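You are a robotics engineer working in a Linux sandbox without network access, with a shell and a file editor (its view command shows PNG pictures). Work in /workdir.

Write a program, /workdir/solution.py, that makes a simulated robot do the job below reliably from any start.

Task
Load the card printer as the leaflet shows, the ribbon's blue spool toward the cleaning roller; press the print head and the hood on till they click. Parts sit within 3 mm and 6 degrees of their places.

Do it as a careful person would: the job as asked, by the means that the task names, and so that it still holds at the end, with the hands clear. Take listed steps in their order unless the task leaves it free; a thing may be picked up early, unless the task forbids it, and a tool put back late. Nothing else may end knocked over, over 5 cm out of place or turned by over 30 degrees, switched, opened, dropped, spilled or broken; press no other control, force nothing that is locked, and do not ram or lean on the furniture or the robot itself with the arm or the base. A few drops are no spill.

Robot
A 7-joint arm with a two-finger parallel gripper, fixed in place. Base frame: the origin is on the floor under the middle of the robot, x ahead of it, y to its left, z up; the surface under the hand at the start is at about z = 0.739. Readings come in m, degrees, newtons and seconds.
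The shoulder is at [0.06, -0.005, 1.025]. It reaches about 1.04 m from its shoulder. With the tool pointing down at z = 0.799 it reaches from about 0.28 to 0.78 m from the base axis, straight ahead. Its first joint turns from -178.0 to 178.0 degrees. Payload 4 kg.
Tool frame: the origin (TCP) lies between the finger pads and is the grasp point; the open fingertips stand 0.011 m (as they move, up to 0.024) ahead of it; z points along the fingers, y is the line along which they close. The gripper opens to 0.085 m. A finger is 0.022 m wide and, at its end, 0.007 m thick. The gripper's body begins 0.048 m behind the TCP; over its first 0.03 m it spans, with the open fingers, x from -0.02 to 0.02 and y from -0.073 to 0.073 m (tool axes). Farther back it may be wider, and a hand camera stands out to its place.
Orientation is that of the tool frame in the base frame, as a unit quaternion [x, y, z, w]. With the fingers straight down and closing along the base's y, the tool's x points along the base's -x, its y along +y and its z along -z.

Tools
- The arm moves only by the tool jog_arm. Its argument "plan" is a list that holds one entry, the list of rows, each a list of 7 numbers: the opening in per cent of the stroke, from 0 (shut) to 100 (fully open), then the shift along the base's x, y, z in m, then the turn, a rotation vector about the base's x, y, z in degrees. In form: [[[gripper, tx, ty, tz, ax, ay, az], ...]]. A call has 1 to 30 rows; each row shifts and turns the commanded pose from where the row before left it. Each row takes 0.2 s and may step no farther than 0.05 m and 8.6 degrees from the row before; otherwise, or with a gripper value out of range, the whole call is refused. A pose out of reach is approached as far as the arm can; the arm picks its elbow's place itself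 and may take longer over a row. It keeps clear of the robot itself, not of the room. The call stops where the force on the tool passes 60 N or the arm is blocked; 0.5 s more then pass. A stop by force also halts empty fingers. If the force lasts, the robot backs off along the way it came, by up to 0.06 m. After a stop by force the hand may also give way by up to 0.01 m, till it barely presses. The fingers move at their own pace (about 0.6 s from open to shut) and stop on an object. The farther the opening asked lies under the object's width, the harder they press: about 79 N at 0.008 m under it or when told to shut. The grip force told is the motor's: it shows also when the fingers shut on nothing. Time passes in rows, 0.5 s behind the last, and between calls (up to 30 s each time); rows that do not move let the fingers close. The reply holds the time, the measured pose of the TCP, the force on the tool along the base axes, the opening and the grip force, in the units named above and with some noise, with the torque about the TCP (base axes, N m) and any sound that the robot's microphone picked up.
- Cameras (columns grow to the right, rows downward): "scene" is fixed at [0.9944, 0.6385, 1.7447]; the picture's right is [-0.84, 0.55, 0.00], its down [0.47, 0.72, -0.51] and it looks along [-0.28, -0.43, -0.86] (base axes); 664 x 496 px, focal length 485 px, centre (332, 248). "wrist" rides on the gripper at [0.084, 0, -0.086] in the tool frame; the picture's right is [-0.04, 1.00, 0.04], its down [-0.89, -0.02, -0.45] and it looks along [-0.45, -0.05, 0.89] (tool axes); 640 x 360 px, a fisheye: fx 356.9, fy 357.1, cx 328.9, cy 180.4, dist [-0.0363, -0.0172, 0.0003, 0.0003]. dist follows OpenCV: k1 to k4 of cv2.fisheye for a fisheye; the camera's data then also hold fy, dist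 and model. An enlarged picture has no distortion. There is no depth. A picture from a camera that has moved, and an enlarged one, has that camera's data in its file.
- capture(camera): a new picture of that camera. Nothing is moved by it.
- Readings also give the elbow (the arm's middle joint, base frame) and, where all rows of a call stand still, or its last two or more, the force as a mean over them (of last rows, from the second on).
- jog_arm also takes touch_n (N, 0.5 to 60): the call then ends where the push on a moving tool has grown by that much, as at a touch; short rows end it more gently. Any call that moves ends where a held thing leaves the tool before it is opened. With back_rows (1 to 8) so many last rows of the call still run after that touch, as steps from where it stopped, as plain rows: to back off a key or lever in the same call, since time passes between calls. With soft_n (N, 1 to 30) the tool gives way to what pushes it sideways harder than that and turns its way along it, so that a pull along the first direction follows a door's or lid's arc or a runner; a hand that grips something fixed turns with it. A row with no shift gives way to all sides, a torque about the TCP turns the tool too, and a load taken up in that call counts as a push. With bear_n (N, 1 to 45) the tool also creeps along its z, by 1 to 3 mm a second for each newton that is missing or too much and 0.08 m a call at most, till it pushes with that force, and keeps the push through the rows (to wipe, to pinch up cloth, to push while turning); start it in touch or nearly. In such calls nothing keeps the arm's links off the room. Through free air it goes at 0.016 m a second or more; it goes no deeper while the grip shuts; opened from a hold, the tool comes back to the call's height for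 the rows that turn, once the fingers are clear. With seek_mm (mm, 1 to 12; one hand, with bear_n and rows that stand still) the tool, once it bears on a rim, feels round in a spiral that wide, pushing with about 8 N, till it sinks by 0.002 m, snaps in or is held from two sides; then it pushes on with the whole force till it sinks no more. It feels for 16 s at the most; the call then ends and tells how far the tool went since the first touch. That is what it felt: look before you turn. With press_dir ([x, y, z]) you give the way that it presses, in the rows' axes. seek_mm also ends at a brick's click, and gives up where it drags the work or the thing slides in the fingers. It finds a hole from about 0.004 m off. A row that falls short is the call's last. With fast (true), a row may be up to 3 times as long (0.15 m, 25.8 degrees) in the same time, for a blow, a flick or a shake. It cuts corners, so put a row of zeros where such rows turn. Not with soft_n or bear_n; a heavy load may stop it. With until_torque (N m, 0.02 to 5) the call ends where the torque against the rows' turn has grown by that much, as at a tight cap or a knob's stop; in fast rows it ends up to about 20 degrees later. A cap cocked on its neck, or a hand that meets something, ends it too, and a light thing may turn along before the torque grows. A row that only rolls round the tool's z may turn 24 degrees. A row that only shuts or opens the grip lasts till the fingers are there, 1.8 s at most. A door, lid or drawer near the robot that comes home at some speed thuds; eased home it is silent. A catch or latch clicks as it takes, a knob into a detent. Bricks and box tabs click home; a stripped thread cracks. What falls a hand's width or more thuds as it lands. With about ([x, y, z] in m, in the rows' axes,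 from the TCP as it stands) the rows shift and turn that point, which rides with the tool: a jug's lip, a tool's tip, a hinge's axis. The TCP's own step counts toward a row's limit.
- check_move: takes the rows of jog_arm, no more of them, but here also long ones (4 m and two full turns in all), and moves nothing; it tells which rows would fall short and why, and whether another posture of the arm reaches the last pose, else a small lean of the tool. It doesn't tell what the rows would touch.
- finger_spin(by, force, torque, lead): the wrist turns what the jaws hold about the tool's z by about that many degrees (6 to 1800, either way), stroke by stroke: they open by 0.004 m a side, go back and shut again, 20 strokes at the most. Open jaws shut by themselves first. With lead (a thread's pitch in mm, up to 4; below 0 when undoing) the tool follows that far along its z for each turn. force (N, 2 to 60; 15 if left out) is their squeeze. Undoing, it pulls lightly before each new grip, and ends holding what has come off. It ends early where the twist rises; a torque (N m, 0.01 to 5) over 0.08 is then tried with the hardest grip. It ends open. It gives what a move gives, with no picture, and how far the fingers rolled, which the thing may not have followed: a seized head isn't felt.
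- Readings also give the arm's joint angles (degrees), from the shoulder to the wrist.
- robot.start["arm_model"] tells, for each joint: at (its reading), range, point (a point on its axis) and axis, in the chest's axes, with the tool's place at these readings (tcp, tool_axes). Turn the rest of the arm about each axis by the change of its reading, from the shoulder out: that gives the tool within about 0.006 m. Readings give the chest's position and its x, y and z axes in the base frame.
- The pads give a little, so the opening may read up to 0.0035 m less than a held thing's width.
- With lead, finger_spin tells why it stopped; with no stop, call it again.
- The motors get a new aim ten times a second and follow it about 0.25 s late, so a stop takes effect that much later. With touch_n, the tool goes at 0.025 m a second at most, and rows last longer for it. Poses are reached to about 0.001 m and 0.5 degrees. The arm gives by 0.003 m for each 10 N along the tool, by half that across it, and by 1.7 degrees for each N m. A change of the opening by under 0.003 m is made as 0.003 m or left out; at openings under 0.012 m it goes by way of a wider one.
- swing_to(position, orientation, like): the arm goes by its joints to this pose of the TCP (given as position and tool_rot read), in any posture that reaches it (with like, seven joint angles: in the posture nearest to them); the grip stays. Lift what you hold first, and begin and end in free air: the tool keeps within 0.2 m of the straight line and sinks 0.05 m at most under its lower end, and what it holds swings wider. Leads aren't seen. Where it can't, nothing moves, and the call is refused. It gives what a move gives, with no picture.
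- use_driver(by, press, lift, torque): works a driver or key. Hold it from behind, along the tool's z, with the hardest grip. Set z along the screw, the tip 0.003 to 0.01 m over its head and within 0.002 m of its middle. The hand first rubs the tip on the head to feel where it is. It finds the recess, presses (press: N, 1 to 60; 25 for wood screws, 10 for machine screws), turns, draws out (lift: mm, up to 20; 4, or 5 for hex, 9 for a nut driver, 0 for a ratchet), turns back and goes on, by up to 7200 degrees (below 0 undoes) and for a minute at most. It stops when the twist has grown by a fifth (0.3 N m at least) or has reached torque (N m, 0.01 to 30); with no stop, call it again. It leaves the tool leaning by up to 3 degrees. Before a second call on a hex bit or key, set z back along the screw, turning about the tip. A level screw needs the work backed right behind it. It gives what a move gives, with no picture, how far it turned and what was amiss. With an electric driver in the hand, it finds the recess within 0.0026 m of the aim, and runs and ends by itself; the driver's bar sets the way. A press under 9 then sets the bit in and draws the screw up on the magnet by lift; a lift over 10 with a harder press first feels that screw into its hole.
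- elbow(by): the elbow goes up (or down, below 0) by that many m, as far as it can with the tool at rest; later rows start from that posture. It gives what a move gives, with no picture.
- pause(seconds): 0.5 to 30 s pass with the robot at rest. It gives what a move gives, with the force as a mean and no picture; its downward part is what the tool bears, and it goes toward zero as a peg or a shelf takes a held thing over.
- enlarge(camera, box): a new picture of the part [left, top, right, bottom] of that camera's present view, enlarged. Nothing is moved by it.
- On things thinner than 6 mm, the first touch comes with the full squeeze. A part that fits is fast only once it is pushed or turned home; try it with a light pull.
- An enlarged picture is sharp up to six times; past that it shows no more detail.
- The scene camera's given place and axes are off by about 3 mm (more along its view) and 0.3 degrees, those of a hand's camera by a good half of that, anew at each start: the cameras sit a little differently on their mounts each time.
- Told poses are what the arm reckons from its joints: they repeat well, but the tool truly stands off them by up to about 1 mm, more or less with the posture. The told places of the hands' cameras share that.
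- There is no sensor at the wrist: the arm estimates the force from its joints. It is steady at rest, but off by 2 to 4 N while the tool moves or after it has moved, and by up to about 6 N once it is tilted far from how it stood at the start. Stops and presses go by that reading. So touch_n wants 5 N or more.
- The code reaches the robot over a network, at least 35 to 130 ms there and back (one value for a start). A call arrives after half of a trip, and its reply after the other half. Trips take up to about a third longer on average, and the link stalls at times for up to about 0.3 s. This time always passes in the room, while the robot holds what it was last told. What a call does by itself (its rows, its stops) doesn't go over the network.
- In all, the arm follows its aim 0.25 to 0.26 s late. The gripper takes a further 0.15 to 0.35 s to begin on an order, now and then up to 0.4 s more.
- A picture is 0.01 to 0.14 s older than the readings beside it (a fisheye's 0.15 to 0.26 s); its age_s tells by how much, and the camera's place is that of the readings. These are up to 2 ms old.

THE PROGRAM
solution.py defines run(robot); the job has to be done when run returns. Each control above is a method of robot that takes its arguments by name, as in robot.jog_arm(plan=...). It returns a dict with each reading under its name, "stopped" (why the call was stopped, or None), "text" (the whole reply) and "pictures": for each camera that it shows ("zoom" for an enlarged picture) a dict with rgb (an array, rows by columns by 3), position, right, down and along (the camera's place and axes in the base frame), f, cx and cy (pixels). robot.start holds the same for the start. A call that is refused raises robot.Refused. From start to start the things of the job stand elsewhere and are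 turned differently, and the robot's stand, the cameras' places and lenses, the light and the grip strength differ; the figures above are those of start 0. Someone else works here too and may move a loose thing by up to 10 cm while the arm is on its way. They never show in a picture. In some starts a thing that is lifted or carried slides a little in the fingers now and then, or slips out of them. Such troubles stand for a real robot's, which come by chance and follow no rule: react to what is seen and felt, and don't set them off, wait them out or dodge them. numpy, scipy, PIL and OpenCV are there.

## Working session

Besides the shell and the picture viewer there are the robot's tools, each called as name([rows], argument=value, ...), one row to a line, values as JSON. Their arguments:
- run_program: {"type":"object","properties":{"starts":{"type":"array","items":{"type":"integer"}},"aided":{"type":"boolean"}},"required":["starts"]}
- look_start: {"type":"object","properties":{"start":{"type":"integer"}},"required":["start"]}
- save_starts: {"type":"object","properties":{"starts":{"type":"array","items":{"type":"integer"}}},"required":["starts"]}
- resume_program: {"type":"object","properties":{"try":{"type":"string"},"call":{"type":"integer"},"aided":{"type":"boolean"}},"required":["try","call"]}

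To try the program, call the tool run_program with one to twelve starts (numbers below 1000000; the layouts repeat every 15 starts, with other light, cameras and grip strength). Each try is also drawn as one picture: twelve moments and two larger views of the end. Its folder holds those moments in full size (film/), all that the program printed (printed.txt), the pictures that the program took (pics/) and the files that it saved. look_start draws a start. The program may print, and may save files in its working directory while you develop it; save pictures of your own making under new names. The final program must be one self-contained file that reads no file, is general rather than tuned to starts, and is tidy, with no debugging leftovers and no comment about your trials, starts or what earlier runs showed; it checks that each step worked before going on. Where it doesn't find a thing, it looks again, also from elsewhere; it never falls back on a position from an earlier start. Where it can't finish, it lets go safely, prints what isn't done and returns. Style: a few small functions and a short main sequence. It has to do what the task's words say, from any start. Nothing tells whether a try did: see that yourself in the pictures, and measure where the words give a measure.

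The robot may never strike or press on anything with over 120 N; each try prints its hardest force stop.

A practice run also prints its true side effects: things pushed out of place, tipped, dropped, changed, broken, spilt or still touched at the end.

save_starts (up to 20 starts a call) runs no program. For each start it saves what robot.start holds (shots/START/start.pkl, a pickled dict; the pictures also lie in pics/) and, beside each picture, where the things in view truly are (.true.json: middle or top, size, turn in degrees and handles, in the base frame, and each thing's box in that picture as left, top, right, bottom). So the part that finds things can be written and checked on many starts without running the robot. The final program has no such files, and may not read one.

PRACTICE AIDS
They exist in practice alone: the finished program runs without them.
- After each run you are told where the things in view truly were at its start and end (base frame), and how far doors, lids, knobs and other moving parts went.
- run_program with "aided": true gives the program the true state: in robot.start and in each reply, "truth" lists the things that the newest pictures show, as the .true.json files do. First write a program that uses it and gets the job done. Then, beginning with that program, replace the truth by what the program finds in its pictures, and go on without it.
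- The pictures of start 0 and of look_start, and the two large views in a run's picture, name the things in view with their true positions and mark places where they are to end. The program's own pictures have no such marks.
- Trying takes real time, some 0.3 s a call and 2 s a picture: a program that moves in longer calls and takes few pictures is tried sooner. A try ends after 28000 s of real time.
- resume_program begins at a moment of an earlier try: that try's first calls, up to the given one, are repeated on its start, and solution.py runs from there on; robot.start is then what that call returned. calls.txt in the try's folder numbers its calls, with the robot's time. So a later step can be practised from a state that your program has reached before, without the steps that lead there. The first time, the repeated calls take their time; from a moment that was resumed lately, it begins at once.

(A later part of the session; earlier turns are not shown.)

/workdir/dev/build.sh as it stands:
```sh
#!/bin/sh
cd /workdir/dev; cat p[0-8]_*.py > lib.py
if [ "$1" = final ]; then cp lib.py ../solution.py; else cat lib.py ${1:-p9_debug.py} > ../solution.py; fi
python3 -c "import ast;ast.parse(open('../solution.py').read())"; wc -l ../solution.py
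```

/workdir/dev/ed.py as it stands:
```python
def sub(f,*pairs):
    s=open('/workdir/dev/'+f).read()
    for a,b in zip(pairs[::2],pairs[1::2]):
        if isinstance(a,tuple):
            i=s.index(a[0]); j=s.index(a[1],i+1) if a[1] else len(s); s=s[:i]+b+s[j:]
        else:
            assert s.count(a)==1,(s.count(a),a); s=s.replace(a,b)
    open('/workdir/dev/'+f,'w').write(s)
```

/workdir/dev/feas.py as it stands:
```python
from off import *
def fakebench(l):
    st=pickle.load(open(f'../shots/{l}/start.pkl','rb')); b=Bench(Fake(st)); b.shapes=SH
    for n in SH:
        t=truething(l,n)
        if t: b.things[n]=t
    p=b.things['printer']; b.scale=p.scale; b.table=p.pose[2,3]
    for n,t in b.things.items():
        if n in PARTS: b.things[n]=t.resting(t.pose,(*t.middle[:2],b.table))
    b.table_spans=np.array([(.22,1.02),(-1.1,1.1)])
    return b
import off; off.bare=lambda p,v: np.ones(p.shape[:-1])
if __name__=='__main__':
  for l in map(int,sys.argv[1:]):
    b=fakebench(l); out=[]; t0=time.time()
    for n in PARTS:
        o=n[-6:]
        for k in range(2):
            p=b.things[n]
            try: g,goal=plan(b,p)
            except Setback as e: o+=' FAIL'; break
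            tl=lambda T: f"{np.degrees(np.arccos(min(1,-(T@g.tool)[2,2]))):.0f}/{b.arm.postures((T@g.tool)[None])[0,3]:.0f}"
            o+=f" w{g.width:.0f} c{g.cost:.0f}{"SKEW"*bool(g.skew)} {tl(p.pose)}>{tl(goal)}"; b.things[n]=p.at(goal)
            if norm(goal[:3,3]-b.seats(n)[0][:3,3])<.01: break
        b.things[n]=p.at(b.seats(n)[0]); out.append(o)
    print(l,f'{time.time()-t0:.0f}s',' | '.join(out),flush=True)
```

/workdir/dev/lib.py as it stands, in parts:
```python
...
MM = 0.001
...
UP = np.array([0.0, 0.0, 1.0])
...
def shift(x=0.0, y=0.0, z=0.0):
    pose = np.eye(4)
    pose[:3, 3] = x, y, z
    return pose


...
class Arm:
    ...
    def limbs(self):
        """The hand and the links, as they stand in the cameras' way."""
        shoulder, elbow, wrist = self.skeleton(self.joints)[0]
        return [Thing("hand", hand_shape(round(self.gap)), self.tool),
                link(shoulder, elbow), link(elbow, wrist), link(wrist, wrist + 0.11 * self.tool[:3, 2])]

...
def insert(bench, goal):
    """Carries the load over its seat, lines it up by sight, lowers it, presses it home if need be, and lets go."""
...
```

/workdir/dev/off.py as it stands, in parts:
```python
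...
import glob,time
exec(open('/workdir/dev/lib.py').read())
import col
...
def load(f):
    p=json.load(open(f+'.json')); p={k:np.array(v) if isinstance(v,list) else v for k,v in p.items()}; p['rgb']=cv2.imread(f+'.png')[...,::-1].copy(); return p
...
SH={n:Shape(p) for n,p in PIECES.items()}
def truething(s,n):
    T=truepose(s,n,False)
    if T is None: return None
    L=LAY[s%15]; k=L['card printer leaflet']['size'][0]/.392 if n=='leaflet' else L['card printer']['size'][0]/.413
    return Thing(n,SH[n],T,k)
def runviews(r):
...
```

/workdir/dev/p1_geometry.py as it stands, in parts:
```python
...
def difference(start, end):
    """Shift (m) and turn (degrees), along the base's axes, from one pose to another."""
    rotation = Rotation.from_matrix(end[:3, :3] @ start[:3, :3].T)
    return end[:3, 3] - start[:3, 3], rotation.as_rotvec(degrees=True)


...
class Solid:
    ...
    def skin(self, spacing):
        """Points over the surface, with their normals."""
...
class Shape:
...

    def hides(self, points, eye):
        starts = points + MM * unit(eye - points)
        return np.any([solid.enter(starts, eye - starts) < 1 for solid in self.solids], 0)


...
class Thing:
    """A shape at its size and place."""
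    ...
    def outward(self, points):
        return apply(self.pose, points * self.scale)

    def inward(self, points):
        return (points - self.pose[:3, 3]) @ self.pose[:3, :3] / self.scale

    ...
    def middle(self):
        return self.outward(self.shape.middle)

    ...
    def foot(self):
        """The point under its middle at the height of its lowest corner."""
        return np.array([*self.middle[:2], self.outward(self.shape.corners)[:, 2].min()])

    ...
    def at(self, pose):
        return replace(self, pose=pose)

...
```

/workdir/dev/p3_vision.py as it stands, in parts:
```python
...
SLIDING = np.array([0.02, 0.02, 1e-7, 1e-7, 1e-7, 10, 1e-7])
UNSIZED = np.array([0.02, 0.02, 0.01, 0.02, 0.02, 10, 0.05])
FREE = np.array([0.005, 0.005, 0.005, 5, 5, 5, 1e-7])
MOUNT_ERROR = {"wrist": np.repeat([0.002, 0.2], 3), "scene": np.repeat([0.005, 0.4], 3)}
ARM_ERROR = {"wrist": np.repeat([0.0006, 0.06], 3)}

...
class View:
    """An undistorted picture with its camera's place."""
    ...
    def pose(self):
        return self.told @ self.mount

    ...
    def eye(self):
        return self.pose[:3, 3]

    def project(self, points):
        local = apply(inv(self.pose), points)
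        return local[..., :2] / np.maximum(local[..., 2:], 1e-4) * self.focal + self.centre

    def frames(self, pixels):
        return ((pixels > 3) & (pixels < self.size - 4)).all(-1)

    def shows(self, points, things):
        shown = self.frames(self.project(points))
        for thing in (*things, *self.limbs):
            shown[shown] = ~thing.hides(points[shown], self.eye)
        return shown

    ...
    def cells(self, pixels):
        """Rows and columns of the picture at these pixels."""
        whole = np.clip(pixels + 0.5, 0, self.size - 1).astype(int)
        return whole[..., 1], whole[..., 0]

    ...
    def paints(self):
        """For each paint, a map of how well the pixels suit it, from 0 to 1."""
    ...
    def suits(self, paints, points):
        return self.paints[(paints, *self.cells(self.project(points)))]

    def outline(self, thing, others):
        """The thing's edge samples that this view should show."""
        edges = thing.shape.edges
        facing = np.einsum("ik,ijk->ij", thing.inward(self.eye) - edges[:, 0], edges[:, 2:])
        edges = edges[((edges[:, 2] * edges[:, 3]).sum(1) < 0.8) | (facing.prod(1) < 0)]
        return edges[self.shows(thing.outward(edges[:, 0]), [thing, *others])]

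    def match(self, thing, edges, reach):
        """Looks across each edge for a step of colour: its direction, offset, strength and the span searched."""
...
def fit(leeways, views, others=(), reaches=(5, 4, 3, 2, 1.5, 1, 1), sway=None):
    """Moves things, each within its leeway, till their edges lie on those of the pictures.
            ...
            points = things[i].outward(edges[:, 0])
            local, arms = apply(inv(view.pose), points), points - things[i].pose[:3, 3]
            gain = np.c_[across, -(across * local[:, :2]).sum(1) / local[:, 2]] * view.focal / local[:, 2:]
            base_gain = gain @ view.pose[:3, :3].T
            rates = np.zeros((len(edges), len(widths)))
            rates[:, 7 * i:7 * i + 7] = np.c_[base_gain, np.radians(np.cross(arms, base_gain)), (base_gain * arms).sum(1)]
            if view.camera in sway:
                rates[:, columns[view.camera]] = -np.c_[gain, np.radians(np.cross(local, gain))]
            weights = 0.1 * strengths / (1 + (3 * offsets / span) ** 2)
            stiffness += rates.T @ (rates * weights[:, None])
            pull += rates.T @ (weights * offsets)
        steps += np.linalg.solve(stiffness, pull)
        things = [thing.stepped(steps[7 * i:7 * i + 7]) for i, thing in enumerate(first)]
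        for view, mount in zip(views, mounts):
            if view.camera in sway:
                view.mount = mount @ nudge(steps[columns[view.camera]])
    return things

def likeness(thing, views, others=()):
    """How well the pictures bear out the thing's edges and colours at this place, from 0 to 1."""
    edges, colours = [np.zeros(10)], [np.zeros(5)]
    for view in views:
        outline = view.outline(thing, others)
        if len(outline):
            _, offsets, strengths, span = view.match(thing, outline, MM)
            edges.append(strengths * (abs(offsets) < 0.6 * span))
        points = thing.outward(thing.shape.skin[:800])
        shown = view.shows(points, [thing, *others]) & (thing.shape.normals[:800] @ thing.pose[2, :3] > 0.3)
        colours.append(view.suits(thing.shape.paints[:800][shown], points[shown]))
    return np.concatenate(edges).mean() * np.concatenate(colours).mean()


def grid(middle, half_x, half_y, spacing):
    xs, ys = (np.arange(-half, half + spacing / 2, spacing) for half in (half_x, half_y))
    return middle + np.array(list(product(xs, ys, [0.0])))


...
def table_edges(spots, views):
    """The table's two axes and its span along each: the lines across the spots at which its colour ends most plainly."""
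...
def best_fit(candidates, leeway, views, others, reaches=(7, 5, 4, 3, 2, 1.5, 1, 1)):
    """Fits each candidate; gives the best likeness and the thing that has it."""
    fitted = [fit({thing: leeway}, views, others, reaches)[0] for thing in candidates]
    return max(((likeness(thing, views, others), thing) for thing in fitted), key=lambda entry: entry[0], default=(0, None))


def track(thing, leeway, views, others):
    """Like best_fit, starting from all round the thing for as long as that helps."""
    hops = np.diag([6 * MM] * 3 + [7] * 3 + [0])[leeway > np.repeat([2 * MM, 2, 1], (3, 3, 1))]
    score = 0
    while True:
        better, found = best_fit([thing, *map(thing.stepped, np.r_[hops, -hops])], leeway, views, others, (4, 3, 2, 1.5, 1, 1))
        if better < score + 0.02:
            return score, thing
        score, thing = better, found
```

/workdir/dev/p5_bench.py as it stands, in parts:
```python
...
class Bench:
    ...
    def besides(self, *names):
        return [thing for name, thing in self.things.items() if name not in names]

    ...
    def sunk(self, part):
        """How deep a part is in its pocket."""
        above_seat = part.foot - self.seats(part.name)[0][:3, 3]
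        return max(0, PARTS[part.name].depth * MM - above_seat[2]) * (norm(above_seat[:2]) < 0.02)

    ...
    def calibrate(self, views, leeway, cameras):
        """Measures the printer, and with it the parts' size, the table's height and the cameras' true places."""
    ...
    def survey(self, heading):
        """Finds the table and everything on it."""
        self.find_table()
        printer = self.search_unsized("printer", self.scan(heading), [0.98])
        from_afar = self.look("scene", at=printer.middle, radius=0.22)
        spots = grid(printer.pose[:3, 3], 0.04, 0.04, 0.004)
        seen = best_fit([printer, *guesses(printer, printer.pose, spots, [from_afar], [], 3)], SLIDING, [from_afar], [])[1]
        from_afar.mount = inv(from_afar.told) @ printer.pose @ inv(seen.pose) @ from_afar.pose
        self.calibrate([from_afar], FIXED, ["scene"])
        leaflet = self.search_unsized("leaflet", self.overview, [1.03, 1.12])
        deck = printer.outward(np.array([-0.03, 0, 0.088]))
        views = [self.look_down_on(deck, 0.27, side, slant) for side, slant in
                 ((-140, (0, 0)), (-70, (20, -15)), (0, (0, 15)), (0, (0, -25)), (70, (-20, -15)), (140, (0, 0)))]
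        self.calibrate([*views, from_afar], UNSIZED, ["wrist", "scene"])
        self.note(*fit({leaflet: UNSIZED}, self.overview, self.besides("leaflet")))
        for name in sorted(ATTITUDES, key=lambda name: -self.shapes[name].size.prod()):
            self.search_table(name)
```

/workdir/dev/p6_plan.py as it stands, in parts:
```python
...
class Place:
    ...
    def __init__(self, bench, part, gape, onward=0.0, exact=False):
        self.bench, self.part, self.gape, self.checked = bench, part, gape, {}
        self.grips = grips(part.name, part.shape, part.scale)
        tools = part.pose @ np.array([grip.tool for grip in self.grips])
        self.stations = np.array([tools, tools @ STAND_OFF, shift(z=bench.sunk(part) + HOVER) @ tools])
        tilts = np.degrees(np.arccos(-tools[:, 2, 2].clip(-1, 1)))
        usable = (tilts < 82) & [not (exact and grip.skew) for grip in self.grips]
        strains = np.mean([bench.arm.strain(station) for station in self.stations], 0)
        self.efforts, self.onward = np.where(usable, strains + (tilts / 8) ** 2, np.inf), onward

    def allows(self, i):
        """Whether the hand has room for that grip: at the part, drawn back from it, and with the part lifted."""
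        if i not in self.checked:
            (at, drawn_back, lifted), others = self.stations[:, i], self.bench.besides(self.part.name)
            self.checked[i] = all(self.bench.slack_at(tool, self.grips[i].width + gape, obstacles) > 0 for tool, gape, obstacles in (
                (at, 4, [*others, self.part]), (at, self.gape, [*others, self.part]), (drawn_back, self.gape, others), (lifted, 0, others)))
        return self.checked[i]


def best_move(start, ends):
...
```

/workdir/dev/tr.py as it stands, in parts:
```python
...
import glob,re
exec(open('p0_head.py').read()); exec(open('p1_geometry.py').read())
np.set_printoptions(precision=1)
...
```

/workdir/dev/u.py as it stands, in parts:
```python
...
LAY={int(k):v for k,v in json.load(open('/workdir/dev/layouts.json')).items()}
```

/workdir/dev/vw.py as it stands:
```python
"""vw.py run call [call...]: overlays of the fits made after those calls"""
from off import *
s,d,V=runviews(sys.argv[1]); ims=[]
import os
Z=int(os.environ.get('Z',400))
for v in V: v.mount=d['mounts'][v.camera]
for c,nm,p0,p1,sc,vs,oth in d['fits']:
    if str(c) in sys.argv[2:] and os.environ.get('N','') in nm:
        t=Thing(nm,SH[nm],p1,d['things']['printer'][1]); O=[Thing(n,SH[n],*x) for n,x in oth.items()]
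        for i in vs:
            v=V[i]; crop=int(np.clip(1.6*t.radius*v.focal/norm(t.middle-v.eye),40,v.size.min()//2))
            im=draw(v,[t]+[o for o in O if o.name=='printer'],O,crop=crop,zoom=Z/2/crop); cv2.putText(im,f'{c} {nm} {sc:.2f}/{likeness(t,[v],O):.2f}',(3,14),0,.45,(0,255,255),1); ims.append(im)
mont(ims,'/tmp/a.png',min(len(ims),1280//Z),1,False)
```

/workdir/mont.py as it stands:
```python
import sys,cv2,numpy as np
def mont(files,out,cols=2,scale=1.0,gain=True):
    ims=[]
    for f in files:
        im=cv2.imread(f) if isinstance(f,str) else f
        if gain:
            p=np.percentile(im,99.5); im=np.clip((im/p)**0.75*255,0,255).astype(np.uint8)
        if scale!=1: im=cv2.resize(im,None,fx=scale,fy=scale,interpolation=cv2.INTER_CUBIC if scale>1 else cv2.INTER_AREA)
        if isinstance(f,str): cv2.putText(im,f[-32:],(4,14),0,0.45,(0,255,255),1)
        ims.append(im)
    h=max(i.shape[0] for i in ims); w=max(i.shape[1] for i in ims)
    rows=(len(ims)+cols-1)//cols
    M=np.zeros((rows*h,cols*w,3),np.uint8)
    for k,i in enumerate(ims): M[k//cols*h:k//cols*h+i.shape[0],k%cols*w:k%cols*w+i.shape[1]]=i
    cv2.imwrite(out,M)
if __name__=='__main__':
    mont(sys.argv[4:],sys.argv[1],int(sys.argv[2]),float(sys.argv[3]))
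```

```bash
cd /workdir/dev; cat > /tmp/e.py <<'E'
import sys; sys.path.insert(0,'/workdir/dev')
from ed import sub
sub('p1_geometry.py','''    def hides(self, points, eye):
        hidden = norm(''','''    def contours(self, edges, eye):
        """Which of its edges part a face that is turned toward the eye from one that is turned away."""
        return np.einsum("ik,ijk->ij", self.inward(eye) - edges[:, 0], edges[:, 2:]).prod(1) < 0

    def hides(self, points, eye):
        hidden = norm(''')
sub('p3_vision.py',('        facing = np.einsum','        return edges[self.shows'),'''        edges = edges[((edges[:, 2] * edges[:, 3]).sum(1) < 0.8) | thing.contours(edges, self.eye)]
''',
('def likeness(','def grid('),'''def likeness(thing, views, others=()):
    """How well the pictures bear out the thing's edges and colours at this place, from 0 to 1."""
    hits, weights, colours = [np.zeros(10)], [np.ones(10)], [np.zeros(5)]
    for view in views:
        outline = view.outline(thing, others)
        if len(outline):
            _, offsets, strengths, span = view.match(thing, outline, MM)
            hits.append(strengths * (abs(offsets) < 0.6 * span))
            weights.append(np.maximum(hits[-1], np.where(thing.contours(outline, view.eye), 1, 0.4)))
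        points = thing.outward(thing.shape.skin[:800])
        shown = view.shows(points, [thing, *others]) & (thing.shape.normals[:800] @ thing.pose[2, :3] > 0.3)
        colours.append(view.suits(thing.shape.paints[:800][shown], points[shown]))
    return np.concatenate(hits).sum() / np.concatenate(weights).sum() * np.concatenate(colours).mean()


''',
('def track(',''),'''def track(thing, leeway, views, others):
    """Like best_fit, starting from the thing, and then from all round it for as long as that clearly helps."""
    hops = np.diag([6 * MM] * 3 + [7] * 3 + [0])[leeway > np.repeat([2 * MM, 2, 1], (3, 3, 1))]
    score, starts = -1, [thing]
    while True:
        better, found = best_fit(starts, leeway, views, others, (4, 3, 2, 1.5, 1, 1))
        if better < 1.12 * score + 0.01:
            return score, thing
        score, thing, starts = better, found, [found, *map(found.stepped, np.r_[hops, -hops])]


''')
E
python3 /tmp/e.py; ./build.sh; cat > tk.py <<'E'
from off import *
from collections import defaultdict
S=defaultdict(list)
for r in sorted(glob.glob('/workdir/runs/'+sys.argv[1])):
    s,d,V=runviews(r)
    for v in V: v.mount=d['mounts'][v.camera]
    for c,nm,p0,p1,sc,vs,oth in d['fits']:
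        if s==0 and c>90: continue
        t=Thing(nm,SH[nm],p0,d['things']['printer'][1]); O=[Thing(n,SH[n],*x) for n,x in oth.items()]; W=[V[i] for i in vs]
        lee=SLIDING if t.foot[2]<d['things']['printer'][0][2,3]+.008 else FREE
        a,ta=best_fit([t],lee,W,O,(4,3,2,1.5,1,1)); b=likeness(t.at(p1),W,O); e=norm(ta.middle-t.at(p1).middle)*1e3,norm(difference(ta.pose,p1)[1])
        S[nm].append(max(a,b))
        if e[0]>1.2 or e[1]>1.5: print(s,c,nm[-8:],len(vs),f'old {sc:.2f} plain {a:.2f} hop {b:.2f} apart {e[0]:.1f}mm {e[1]:.1f}deg; plain moved {norm(ta.middle-t.middle)*1e3:.1f}')
for n,v in S.items(): print(n,np.sort(v)[:9].round(2),np.median(v).round(2))
E
python3 tk.py '016*' > /tmp/o1 & python3 tk.py '017*'; wait; cat /tmp/o1
```

```text
1300 ../solution.py
16 34 hood 4 old 0.61 plain 0.65 hop 0.69 apart 1.5mm 0.2deg; plain moved 1.1
16 97 cassette 1 old 0.04 plain 0.03 hop 0.04 apart 4.5mm 0.4deg; plain moved 1.6
16 105 cassette 2 old 0.03 plain 0.02 hop 0.04 apart 7.6mm 0.1deg; plain moved 1.5
2 34 d weight 4 old 0.75 plain 0.74 hop 0.77 apart 0.4mm 1.9deg; plain moved 0.0
2 76 cassette 1 old 0.02 plain 0.01 hop 0.03 apart 5.9mm 0.2deg; plain moved 0.9
2 176 hood 2 old 0.60 plain 0.61 hop 0.63 apart 1.4mm 0.4deg; plain moved 1.0
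2 219 rd stack 2 old 0.86 plain 0.58 hop 0.86 apart 3.2mm 5.3deg; plain moved 1.8
2 252 d weight 2 old 0.80 plain 0.76 hop 0.81 apart 1.1mm 1.7deg; plain moved 1.2
20 85 cassette 2 old 0.63 plain 0.43 hop 0.67 apart 2.3mm 0.8deg; plain moved 4.5
20 115 int head 2 old 0.65 plain 0.63 hop 0.65 apart 0.4mm 2.0deg; plain moved 1.7
20 226 rd stack 2 old 0.65 plain 0.58 hop 0.66 apart 1.7mm 3.4deg; plain moved 1.8
20 279  catcher 2 old 0.62 plain 0.63 hop 0.66 apart 1.3mm 0.8deg; plain moved 0.7
20 283  catcher 2 old 0.65 plain 0.64 hop 0.69 apart 1.2mm 0.8deg; plain moved 0.8
21 85 cassette 2 old 0.58 plain 0.42 hop 0.62 apart 2.5mm 2.2deg; plain moved 4.3
21 129 int head 1 old 0.00 plain 0.00 hop 0.00 apart 1.7mm 0.3deg; plain moved 1.7
21 138 int head 2 old 0.00 plain 0.00 hop 0.00 apart 2.9mm 0.7deg; plain moved 2.9
21 209 hood 1 old 0.61 plain 0.59 hop 0.61 apart 1.4mm 0.0deg; plain moved 0.4
21 221 hood 2 old 0.51 plain 0.48 hop 0.55 apart 1.5mm 0.8deg; plain moved 0.9
21 290 d weight 2 old 0.54 plain 0.57 hop 0.56 apart 1.3mm 2.5deg; plain moved 1.2
21 298 d weight 2 old 0.67 plain 0.66 hop 0.69 apart 1.0mm 2.3deg; plain moved 1.2
21 320  catcher 2 old 0.59 plain 0.56 hop 0.60 apart 1.7mm 0.7deg; plain moved 2.3
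21 324  catcher 2 old 0.40 plain 0.33 hop 0.41 apart 4.3mm 5.3deg; plain moved 0.8
21 345  catcher 2 old 0.44 plain 0.41 hop 0.46 apart 3.3mm 6.6deg; plain moved 3.5
21 363  catcher 2 old 0.56 plain 0.18 hop 0.60 apart 3.5mm 6.4deg; plain moved 3.4
21 387  catcher 2 old 0.58 plain 0.35 hop 0.59 apart 4.7mm 1.6deg; plain moved 3.8
4 34 int head 4 old 0.71 plain 0.72 hop 0.72 apart 1.3mm 0.1deg; plain moved 0.0
4 209 rd stack 2 old 0.83 plain 0.68 hop 0.83 apart 2.1mm 4.4deg; plain moved 0.1
4 218 d weight 1 old 0.79 plain 0.65 hop 0.80 apart 1.5mm 0.0deg; plain moved 0.6
4 246  catcher 2 old 0.47 plain 0.49 hop 0.54 apart 1.6mm 1.2deg; plain moved 0.2
4 250  catcher 1 old 0.45 plain 0.39 hop 0.47 apart 3.7mm 0.1deg; plain moved 0.9
4 265  catcher 2 old 0.45 plain 0.49 hop 0.47 apart 0.8mm 1.7deg; plain moved 0.4
4 271  catcher 2 old 0.44 plain 0.44 hop 0.49 apart 1.9mm 0.7deg; plain moved 0.1
hood [0.52 0.55 0.61 0.62 0.62 0.62 0.63 0.63 0.64] 0.66
ribbon cassette [0.01 0.03 0.04 0.04 0.23 0.25 0.35 0.37 0.44] 0.66
card catcher [0.37 0.39 0.39 0.39 0.41 0.44 0.46 0.47 0.49] 0.6
card stack [0.4  0.49 0.58 0.59 0.62 0.64 0.65 0.66 0.7 ] 0.8
card weight [0.53 0.55 0.55 0.57 0.57 0.62 0.65 0.69 0.71] 0.75
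print head [0.   0.   0.41 0.42 0.44 0.51 0.52 0.53 0.57] 0.67
cleaning roller [0.4  0.56 0.6  0.6  0.6  0.62 0.62 0.62 0.62] 0.7
head rest [0.69 0.71 0.78 0.79 0.83 0.85 0.85 0.87 0.88] 0.83
printer [0.72] 0.72
```

```bash
cd /workdir/dev; Z=426 N=catcher python3 vw.py 017_start4 246 250 252 265
```

```text
(no output)
```

View /tmp/a.png

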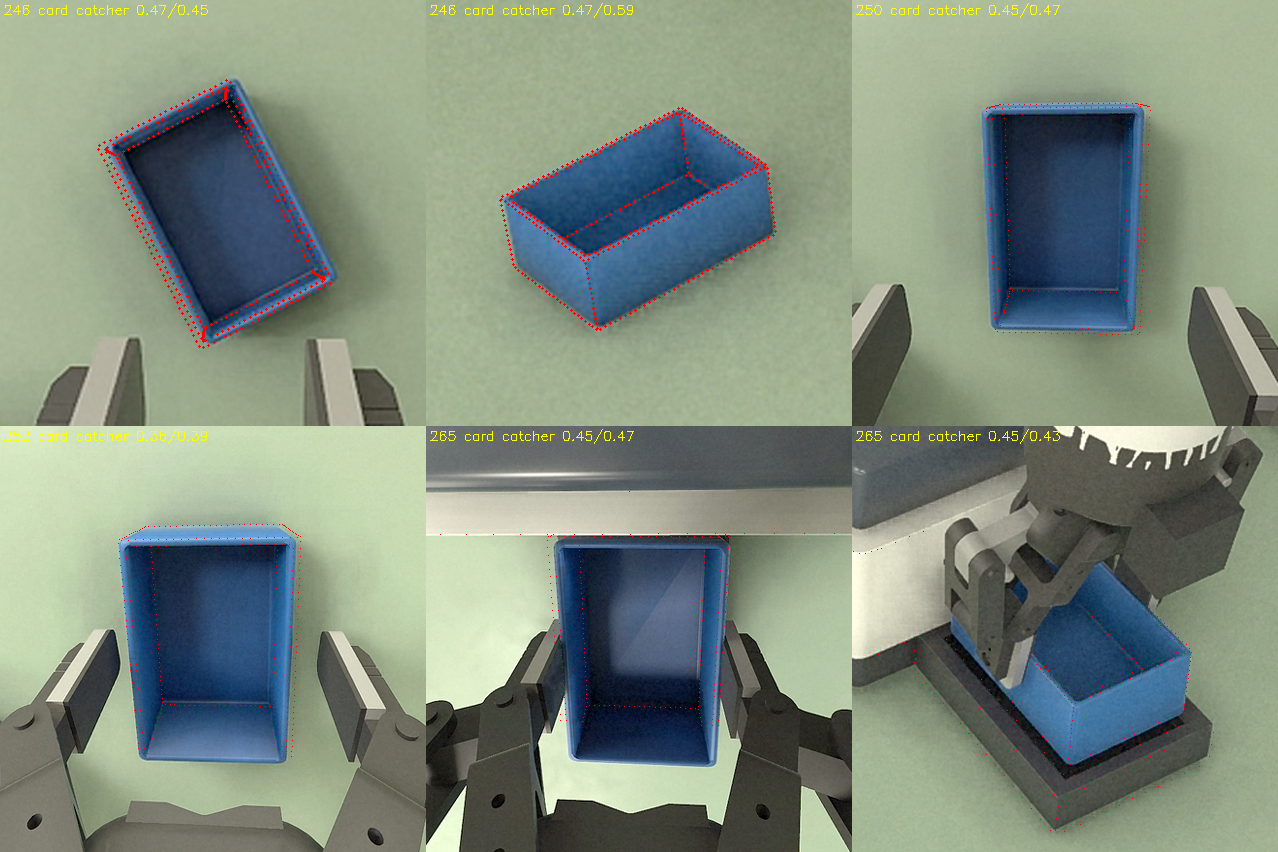

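```bash
cd /workdir/dev; python3 - <<'E'
from u import *
import glob
for l,L in sorted(LAY.items()):
    k=L['card printer']['size'][0]/.413
    print(l,round(k,3),' | '.join(' '.join(f'{x*1e3/k:.1f}' for x in L[n]['size']) for n in ('card catcher','blank card stack','card weight','printer hood','ribbon cassette')))
for r in sorted(glob.glob('../runs/01[67]*')):
    d=pickle.load(open(r+'/log.pkl','rb')); s=int(r.split('start')[1]); print(s,round(d['things']['printer'][1],4),round(LAY[s%15]['card printer']['size'][0]/.413,4),end='; ')
E
```

```text
0 1.017 91.5 60.0 36.4 | 85.5 54.1 38.4 | 84.6 53.1 27.5 | 181.9 131.8 58.0 | 123.9 87.5 65.9
1 0.935 92.0 59.9 36.4 | 85.6 53.5 38.5 | 84.5 53.5 27.8 | 181.9 131.6 57.8 | 124.1 87.7 66.3
2 1.027 92.5 60.4 36.0 | 85.7 53.6 38.0 | 84.7 53.6 28.2 | 182.1 132.5 58.4 | 123.7 87.7 66.2
3 1.01 92.1 60.4 35.7 | 85.2 54.5 37.6 | 85.2 53.5 27.7 | 182.2 131.7 58.4 | 123.8 88.1 66.4
4 0.99 91.9 59.6 36.4 | 85.8 54.5 38.4 | 84.8 53.5 28.3 | 181.8 132.3 57.6 | 124.2 87.9 65.6
5 0.954 92.2 59.7 35.6 | 86.0 54.5 37.7 | 84.9 53.5 28.3 | 182.4 132.1 57.7 | 123.7 88.1 66.0
6 1.027 91.6 60.4 36.0 | 85.7 53.6 38.0 | 84.7 53.6 28.2 | 182.1 131.5 58.4 | 123.7 87.7 66.2
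7 1.005 91.6 59.7 35.8 | 85.6 53.7 37.8 | 84.6 53.7 27.9 | 182.1 132.4 57.7 | 124.4 87.6 65.7
8 0.93 92.5 60.2 35.5 | 86.0 53.8 37.6 | 85.0 53.8 28.0 | 181.8 132.3 58.1 | 123.7 88.2 65.6
9 0.954 92.2 59.7 35.6 | 86.0 54.5 37.7 | 84.9 53.5 28.3 | 182.4 132.1 57.7 | 123.7 88.1 66.0
10 1.022 92.0 59.7 36.2 | 86.1 53.8 38.2 | 85.1 53.8 28.4 | 182.0 132.1 57.7 | 124.3 88.1 65.6
11 0.939 91.5 59.6 36.2 | 85.2 54.3 38.3 | 85.2 53.2 27.7 | 182.0 132.0 57.5 | 123.5 88.3 66.0
12 0.932 92.3 60.1 36.5 | 85.8 53.6 37.5 | 84.7 53.6 27.9 | 182.4 131.9 57.9 | 124.4 88.0 65.4
13 0.939 91.5 59.6 36.2 | 85.2 54.3 38.3 | 85.2 53.2 27.7 | 182.0 132.0 57.5 | 123.5 88.3 66.0
14 1.015 91.7 60.1 36.5 | 85.8 54.2 38.4 | 84.8 53.2 27.6 | 182.4 132.1 58.2 | 124.2 87.7 66.0
10 1.0248 1.0218; 12 0.9323 0.9322; 3 1.0052 1.0097; 0 1.015 1.0169; 16 0.9323 0.9346; 2 1.0298 1.0266; 20 0.957 0.954; 21 1.0243 1.0266; 4 0.9825 0.9903; 
```

```bash
cd /workdir/dev; cat > cal.py <<'E'
from off import *
np.set_printoptions(precision=2,suppress=True)
for r in sorted(glob.glob('/workdir/runs/'+sys.argv[1])):
    s,d,V=runviews(r); T=truething(s,'printer'); k=LAY[s%15]['card printer']['size'][0]/.413
    z=np.mean([truething(s,n).foot[2] for n in ('hood','card stack','card catcher','ribbon cassette') if truething(s,n)])
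    P=Thing('printer',SH['printer'],*d['fits'][0][6]['printer']); L=Thing('leaflet',SH['leaflet'],*d['fits'][0][6]['leaflet'])
    for v in V: v.mount=d['mounts'][v.camera]
    W=V[6:13]; m=difference(np.eye(4),d['mounts']['wrist'])
    print(s,f'z err {(P.pose[2,3]-z)*1e3:.1f} scale {100*(P.scale/k-1):.2f}% mount',m[0]*1e3,m[1],[round(float(likeness(P,[v],[L])),2) for v in W])
    for it in range(3):
        P,=fit({P:UNSIZED},W,[L],(3,2,1.5,1,1,1),MOUNT_ERROR); m=difference(np.eye(4),W[1].mount)
    print('   ',f'z err {(P.pose[2,3]-z)*1e3:.1f} scale {100*(P.scale/k-1):.2f}% mount',m[0]*1e3,m[1],[round(float(likeness(P,[v],[L])),2) for v in W])
E
python3 cal.py '01[67]*'
```

```text
10 z err 0.4 scale 0.29% mount [ 0.96 -0.51  0.79] [ 0.04 -0.08 -0.06] [0.82, 0.79, 0.74, 0.83, 0.79, 0.81, 0.8]
    z err 0.3 scale 0.28% mount [ 1.17 -0.49  0.85] [ 0.04 -0.11 -0.11] [0.83, 0.79, 0.74, 0.83, 0.79, 0.82, 0.8]
12 z err -0.3 scale 0.01% mount [-0.11  0.31 -1.88] [ 0.09 -0.14  0.06] [0.8, 0.75, 0.79, 0.79, 0.82, 0.82, 0.77]
    z err -0.3 scale 0.03% mount [ 0.14  0.52 -2.01] [ 0.12 -0.19  0.11] [0.8, 0.75, 0.79, 0.79, 0.83, 0.82, 0.78]
3 z err 0.4 scale -0.45% mount [ 0.53 -1.33 -2.01] [ 0.17  0.05 -0.17] [0.77, 0.81, 0.81, 0.8, 0.81, 0.82, 0.79]
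    z err 0.3 scale -0.33% mount [ 0.38 -1.15 -2.39] [ 0.21  0.08 -0.48] [0.78, 0.81, 0.81, 0.8, 0.81, 0.82, 0.79]
0 z err 0.1 scale -0.19% mount [-0.71  0.45 -0.8 ] [ 0.   -0.    0.04] [0.8, 0.79, 0.78, 0.8, 0.79, 0.8, 0.76]
    z err 0.1 scale -0.18% mount [-0.75  0.49 -0.85] [0.01 0.   0.1 ] [0.8, 0.78, 0.78, 0.8, 0.8, 0.8, 0.76]
16 z err 0.3 scale -0.24% mount [ 0.19 -0.24 -1.76] [ 0.    0.01 -0.06] [0.78, 0.8, 0.8, 0.78, 0.8, 0.77, 0.78]
    z err 0.4 scale -0.21% mount [ 0.18 -0.23 -1.93] [ 0.    0.01 -0.11] [0.77, 0.8, 0.8, 0.77, 0.79, 0.77, 0.78]
2 z err 0.1 scale 0.31% mount [0.05 0.45 0.53] [0.09 0.03 0.11] [0.8, 0.77, 0.81, 0.78, 0.82, 0.8, 0.82]
    z err 0.1 scale 0.34% mount [0.05 0.59 0.45] [0.12 0.03 0.29] [0.79, 0.77, 0.81, 0.79, 0.82, 0.79, 0.81]
20 z err -0.3 scale 0.31% mount [-0.81 -0.06  0.68] [-0.07  0.1   0.04] [0.81, 0.76, 0.71, 0.81, 0.77, 0.79, 0.77]
    z err -0.3 scale 0.34% mount [-1.05 -0.18  0.64] [-0.09  0.14  0.09] [0.81, 0.76, 0.71, 0.81, 0.76, 0.79, 0.77]
21 z err 0.6 scale -0.23% mount [-2.63 -1.07  0.68] [ 0.08 -0.19  0.04] [0.84, 0.8, 0.82, 0.82, 0.83, 0.79, 0.81]
    z err 0.5 scale -0.15% mount [-2.6  -1.04  0.48] [ 0.09 -0.2   0.09] [0.84, 0.8, 0.82, 0.82, 0.82, 0.79, 0.81]
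4 z err 0.2 scale -0.79% mount [-1.01 -0.7  -1.46] [-0.01  0.07 -0.04] [0.78, 0.82, 0.82, 0.83, 0.84, 0.83, 0.82]
    z err 0.0 scale -0.53% mount [-1.23 -0.75 -2.21] [-0.02  0.11 -0.09] [0.77, 0.82, 0.82, 0.83, 0.84, 0.83, 0.82]
```

```bash
cd /workdir/dev; cat > /tmp/c.py <<'E'
import sys; sys.path.insert(0,'/workdir/dev')
from off import *
s,d,V=runviews('017_start4')
for v in V: v.mount=d['mounts'][v.camera]
ims=[]
for c,nm,p0,p1,sc,vs,oth in d['fits']:
    if c in (250,252):
        t=Thing(nm,SH[nm],p1,d['things']['printer'][1]); v=V[vs[0]]
        print(c,[ (y,round(float(likeness(t.at(p1@shift(y=y*MM)),[v])),2)) for y in np.arange(-3,3.1,.5).tolist()])
        xs=np.arange(-52,52,.12); ys=np.arange(-36,36,.12); X=np.stack([*np.meshgrid(xs,ys,indexing='ij'),np.full((len(xs),len(ys)),35.8)],-1)*MM
        im=cv2.remap(cv2.imread(v.file),v.project(t.outward(X)).astype(np.float32),None,cv2.INTER_CUBIC); im=np.clip(im*1.8,0,255).astype(np.uint8)
        for y in (-29.7,-27.5,27.5,29.7): im[::8,int((y+36)/.12)]=(0,0,255)
        for x in (-45.7,-43.5,43.5,45.7): im[int((x+52)/.12),::8]=(0,0,255)
        ims.append(im)
cv2.imwrite('/tmp/a.png',np.hstack(ims))
E
python3 /tmp/c.py
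```

```text
250 [(-3.0, 0.26), (-2.5, 0.36), (-2.0, 0.39), (-1.5, 0.36), (-1.0, 0.29), (-0.5, 0.44), (0.0, 0.47), (0.5, 0.44), (1.0, 0.37), (1.5, 0.47), (2.0, 0.56), (2.5, 0.48), (3.0, 0.38)]
252 [(-3.0, 0.21), (-2.5, 0.21), (-2.0, 0.27), (-1.5, 0.29), (-1.0, 0.31), (-0.5, 0.34), (0.0, 0.39), (0.5, 0.34), (1.0, 0.24), (1.5, 0.32), (2.0, 0.4), (2.5, 0.38), (3.0, 0.26)]
```

View /tmp/a.png

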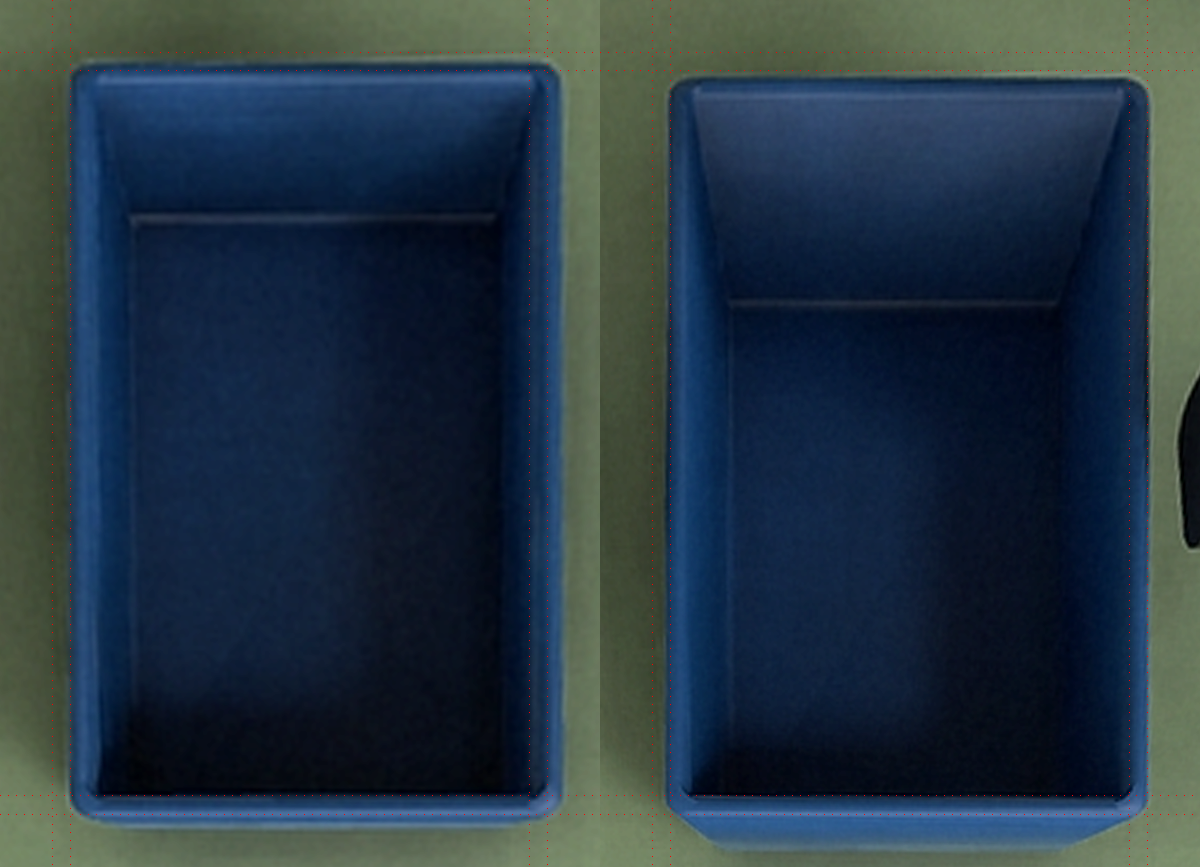

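```bash
cd /workdir/dev; cat > cal.py <<'E'
from off import *
np.set_printoptions(precision=2,suppress=True)
ME={"wrist":np.array([.002,.002,.004,.25,.25,.25]),"scene":np.array([.005,.005,.01,.4,.4,.4])}
for r in sorted(glob.glob('/workdir/runs/'+sys.argv[1])):
    s,d,V=runviews(r); T=truething(s,'printer'); k=LAY[s%15]['card printer']['size'][0]/.413
    z=np.mean([truething(s,n).foot[2] for n in ('hood','card stack','card catcher','ribbon cassette') if truething(s,n)])
    P=Thing('printer',SH['printer'],*d['fits'][0][6]['printer']); L=Thing('leaflet',SH['leaflet'],*d['fits'][0][6]['leaflet'])
    for v in V: v.mount=d['mounts'][v.camera]
    W=V[2:5]+V[6:13]; m=difference(np.eye(4),d['mounts']['wrist'])
    print(s,f'z err {(P.pose[2,3]-z)*1e3:.1f} scale {100*(P.scale/k-1):.2f}% mount',m[0]*1e3,m[1],end=' -> ')
    for it in range(2):
        P,=fit({P:UNSIZED},W,[L],(3,2,1.5,1,1,1),ME); m=difference(np.eye(4),W[1].mount)
    print(f'z err {(P.pose[2,3]-z)*1e3:.1f} scale {100*(P.scale/k-1):.2f}% mount',m[0]*1e3,m[1])
E
python3 cal.py '01[67]*'
```

```text
10 z err 0.4 scale 0.29% mount [ 0.96 -0.51  0.79] [ 0.04 -0.08 -0.06] -> z err 0.6 scale 0.06% mount [ 1.01 -0.53  1.46] [ 0.03 -0.08 -0.15]
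12 z err -0.3 scale 0.01% mount [-0.11  0.31 -1.88] [ 0.09 -0.14  0.06] -> z err -0.3 scale 0.04% mount [-0.41  0.6  -2.03] [ 0.14 -0.08  0.02]
3 z err 0.4 scale -0.45% mount [ 0.53 -1.33 -2.01] [ 0.17  0.05 -0.17] -> z err 0.1 scale -0.04% mount [ 1.07 -1.74 -3.1 ] [ 0.09 -0.06  0.18]
0 z err 0.1 scale -0.19% mount [-0.71  0.45 -0.8 ] [ 0.   -0.    0.04] -> z err 0.3 scale -0.23% mount [-0.78  0.51 -1.1 ] [ 0.   -0.02  0.03]
16 z err 0.3 scale -0.24% mount [ 0.19 -0.24 -1.76] [ 0.    0.01 -0.06] -> z err 0.2 scale 0.07% mount [ 0.15 -0.09 -2.69] [ 0.03  0.02 -0.1 ]
2 z err 0.1 scale 0.31% mount [0.05 0.45 0.53] [0.09 0.03 0.11] -> z err 0.2 scale 0.14% mount [-0.25  0.31  0.98] [0.07 0.09 0.09]
20 z err -0.3 scale 0.31% mount [-0.81 -0.06  0.68] [-0.07  0.1   0.04] -> z err -0.0 scale 0.01% mount [-0.82 -0.4   1.54] [-0.13  0.1   0.05]
21 z err 0.6 scale -0.23% mount [-2.63 -1.07  0.68] [ 0.08 -0.19  0.04] -> z err 0.4 scale -0.02% mount [-2.35 -1.26  0.13] [ 0.04 -0.24  0.02]
4 z err 0.2 scale -0.79% mount [-1.01 -0.7  -1.46] [-0.01  0.07 -0.04] -> z err -0.5 scale 0.09% mount [-1.51 -1.3  -3.96] [-0.12  0.16  0.04]
```

```bash
cd /workdir/dev; cat > /tmp/e.py <<'E'
import sys; sys.path.insert(0,'/workdir/dev')
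from ed import sub
sub('p1_geometry.py',('    def contours(','    def hides(self, points, eye):\n        hidden = norm('),'''    def plainness(self, edges, eye):
        """How plainly edges should show: fully on the contour, faintly at other corners, else not at all."""
        facing = np.einsum("ik,ijk->ij", self.inward(eye) - edges[:, 0], edges[:, 2:])
        return np.where(facing.prod(1) < 0, 1, 0.35 * ((edges[:, 2] * edges[:, 3]).sum(1) < 0.8))

''')
sub('p3_vision.py',('        edges = thing.shape.edges\n','        return edges[self.shows'),'''        edges = thing.shape.edges[thing.plainness(thing.shape.edges, self.eye) > 0]
''','np.where(thing.contours(outline, view.eye), 1, 0.4)','thing.plainness(outline, view.eye)',
'weights = 0.1 * strengths / (','weights = 0.15 * strengths * things[i].plainness(edges, view.eye) / (',
('MOUNT_ERROR =','ARM_ERROR'),'''MOUNT_ERROR = {"wrist": np.repeat([0.002, 0.004, 0.25], (2, 1, 3)), "scene": np.repeat([0.005, 0.01, 0.4], (2, 1, 3))}
''',
'''        if better < 1.12 * score + 0.01:
''','''        way, rotation = norm(found.middle - thing.middle) / MM, norm(difference(thing.pose, found.pose)[1])
        if better < score * (1 + way / 25 + rotation / 50) + 0.005:
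''')
sub('p5_bench.py','self.calibrate([*views, from_afar]','self.calibrate([*self.overview[:3], *views, from_afar]')
sub('p6_plan.py','''        self.efforts, self.onward = np.where(usable, strains + (tilts / 8) ** 2, np.inf), onward
''','''        self.efforts, self.onward = np.where(usable, strains + (tilts / 8) ** 2, np.inf), onward
        if exact:
            self.efforts += 100 * self.hidden_shares((tools @ bench.camera)[:, :3, 3])

    def hidden_shares(self, eyes):
        """How much of the part other things hide from each of these eyes while it hangs just over its pocket."""
        lift = (self.bench.sunk(self.part) + 4 * MM) * UP
        points = self.part.outward(self.part.shape.skin[:12]) + lift
        return np.any([[other.hides(eyes + lift, point) for point in points]
                       for other in self.bench.besides(self.part.name)], 0).mean(0)
''')
E
python3 /tmp/e.py; ./build.sh; python3 - <<'E'
s=open('/workdir/dev/feas.py').read()
s=s.replace("    b.table_spans=np.array([(.22,1.02),(-1.1,1.1)])\n","""    pic=st['pictures']['scene']; v=View('scene',pic,np.eye(4),b.arm.limbs(),None)
    px=v.project(grid(np.array([0.65,0.05,.739]),0.25,0.45,0.01)); co=v.image[v.cells(px[v.frames(px)])]; g=co[:,1]/(co.sum(1)+30); v.table_colour=np.median(co[g>np.percentile(g,40)],0)
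    ax,sp=table_edges(grid(np.array([.65,0,.739]),.55,1.1,.005),[v])
    ys=[t.middle@ax[1] for t in b.things.values()]
    if abs(np.diff(sp[1])[0]-1.25)>.05: sp[1]=(sp[1,0],sp[1,0]+1.25) if pic['position'][1]>0 else (sp[1,1]-1.25,sp[1,1])
    sp[0]=(.22,1.02); b.table_axes,b.table_spans=ax,sp; b.dbg=f'{sp[1].round(2)} {min(ys):.2f} {max(ys):.2f}'
""").replace("print(l,f'","print(l,b.dbg,f'")
open('/workdir/dev/feas.py','w').write(s)
E
python3 feas.py 0 1 2 3 4 5 6 7 > /tmp/o1 & python3 feas.py 8 9 10 11 12 13 14 >/tmp/o2; wait; cat /tmp/o1 /tmp/o2
```

```text
1310 ../solution.py
0 [-0.48  0.76] -0.28 0.61 18s roller w32 c16 0/53>0/53 | ssette w34 c18 40/39>40/54 | t head w30 c21 18/125>70/36 | hood w16 c9 5/84>5/52 |  stack w55 c8 0/101>0/48 | weight w22 c28 25/38>25/68 | atcher w60 c10 5/42>5/56
1 [-0.48  0.76] -0.35 0.50 48s roller w11 c13 10/44>10/67 | ssette w12 c12 10/47>10/76 w12 c9 0/84>0/47 | t head w28 c21 3/44>3/79 w28 c35 38/51>50/80 | hood w15 c9 0/88>0/44 |  stack w50 c9 0/80>0/50 | weight w21 c25 0/96>0/48 | atcher w2 c73 25/31>25/75
2 [-0.61  0.63] -0.42 0.47 9s roller w12 c12 10/40>10/74 | ssette w13 c11 10/40>10/81 | t head w30 c23 28/56>60/67 | hood w16 c8 0/105>0/63 |  stack w55 c8 0/114>0/52 | weight w23 c26 20/36>20/78 | atcher w61 c8 0/45>0/73
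3 [-0.62  0.63] -0.37 0.39 16s roller w32 c19 10/38>10/62 | ssette w34 c16 15/39>15/68 | t head w30 c28 48/91>40/78 | hood w16 c8 0/110>0/71 |  stack w54 c20 10/116>10/69 w54 c8 0/83>0/61 | weight w22 c22 0/41>0/58 | atcher w60 c8 0/41>0/80
4 [-0.52  0.73] -0.35 0.42 9s roller w12 c11 5/71>5/85 | ssette w13 c9 0/54>0/76 | t head w29 c32 43/109>45/49 | hood w15 c8 0/105>0/74 |  stack w53 c16 15/106>15/77 | weight w22 c27 10/42>10/90 | atcher w59 c11 10/42>10/59
5 [-0.43  0.8 ] -0.15 0.63 53s roller w11 c12 5/41>5/67 | ssette w12 c9 0/82>0/58 | t head w28 c23 2/116>2/86 w28 c32 43/106>45/96 | hood w56 c14 10/42>10/69 |  stack w51 c10 5/77>5/82 | weight w21 c22 0/104>0/84 | atcher w57 c17 10/65>10/38
6 [-0.69  0.56] -0.43 0.27 17s roller w12 c9 0/68>0/85 | ssette w13 c11 30/36>30/108 | t head w30 c23 28/118>60/74 w30 c17 0/84>0/73 | hood w16 c8 0/67>0/75 |  stack w55 c12 15/36>15/96 | weight w23 c25 10/47>10/93 | atcher w61 c8 0/40>0/55
7 [-0.43  0.81] -0.27 0.58 8s roller w12 c10 0/82>0/73 | ssette w33 c19 30/33>30/83 | t head w30 c29 38/57>50/80 | hood w16 c8 0/83>0/76 |  stack w54 c8 0/112>0/66 | weight w22 c22 0/50>0/64 | atcher w60 c8 0/53>0/85
8 [-0.63  0.62] -0.45 0.35 18s roller w11 c10 0/61>0/82 | ssette w31 c20 20/37>20/63 | t head w28 c43 7/36>7/84 w28 c35 58/51>30/46 | hood w15 c9 0/53>0/75 |  stack w50 c9 0/103>0/88 | weight w20 c25 0/36>0/87 | atcher w55 c9 0/92>0/60
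9 [-0.82  0.43] -0.60 0.31 34s roller w11 c10 0/47>0/69 | ssette w12 c21 55/22>55/58 w12 c9 0/81>0/65 | t head w28 c21 3/111>3/104 w28 c42 58/55>30/40 | hood w15 c10 5/40>5/65 |  stack w51 c9 0/92>0/72 | weight w21 c22 0/64>0/70 | atcher w57 c9 0/69>0/53
10 [-0.28  0.98] -0.09 0.80 80s roller w12 c9 0/103>0/56 | ssette w36 c74SKEW 65/26>65/79 w13 c11 10/76>10/47 | t head w30 c26 7/116>7/74 w30 c26 33/84>55/94 | hood w16 c9 5/66>5/41 |  stack w55 c8 0/71>0/73 | weight w22 c28 35/38>35/96 | atcher w61 c51 25/110>26/27
11 [-0.32  0.92] -0.17 0.73 20s roller w11 c12 5/43>5/64 | ssette w12 c21 55/32>55/81 w31 c18 5/40>5/49 | t head w28 c26 18/108>70/76 w28 c20 5/79>5/42 | hood w15 c10 5/67>5/48 |  stack w50 c10 5/48>5/64 | weight w21 c30 15/37>15/56 | atcher w56 c20 15/103>15/31
12 [-0.72  0.55] -0.53 0.35 8s roller w11 c10 0/112>0/78 | ssette w12 c13 25/33>25/107 | t head w28 c37 43/87>45/53 | hood w15 c9 0/48>0/74 |  stack w50 c10 5/49>5/78 | weight w21 c25 0/96>0/77 | atcher w55 c9 0/58>0/70
13 [0.8  2.05] -0.47 0.46 55s roller FAIL | ssette FAIL | t head FAIL | hood FAIL |  stack FAIL | weight FAIL | atcher FAIL
14 [-0.51  0.73] -0.34 0.54 10s roller w32 c18 5/107>5/50 | ssette w13 c11 10/46>10/46 | t head w30 c17 2/113>2/86 w30 c28 48/96>40/95 | hood w16 c8 0/88>0/56 |  stack w54 c12 15/31>15/46 | weight w22 c27 10/76>10/40 | atcher w60 c11 10/54>10/92
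```

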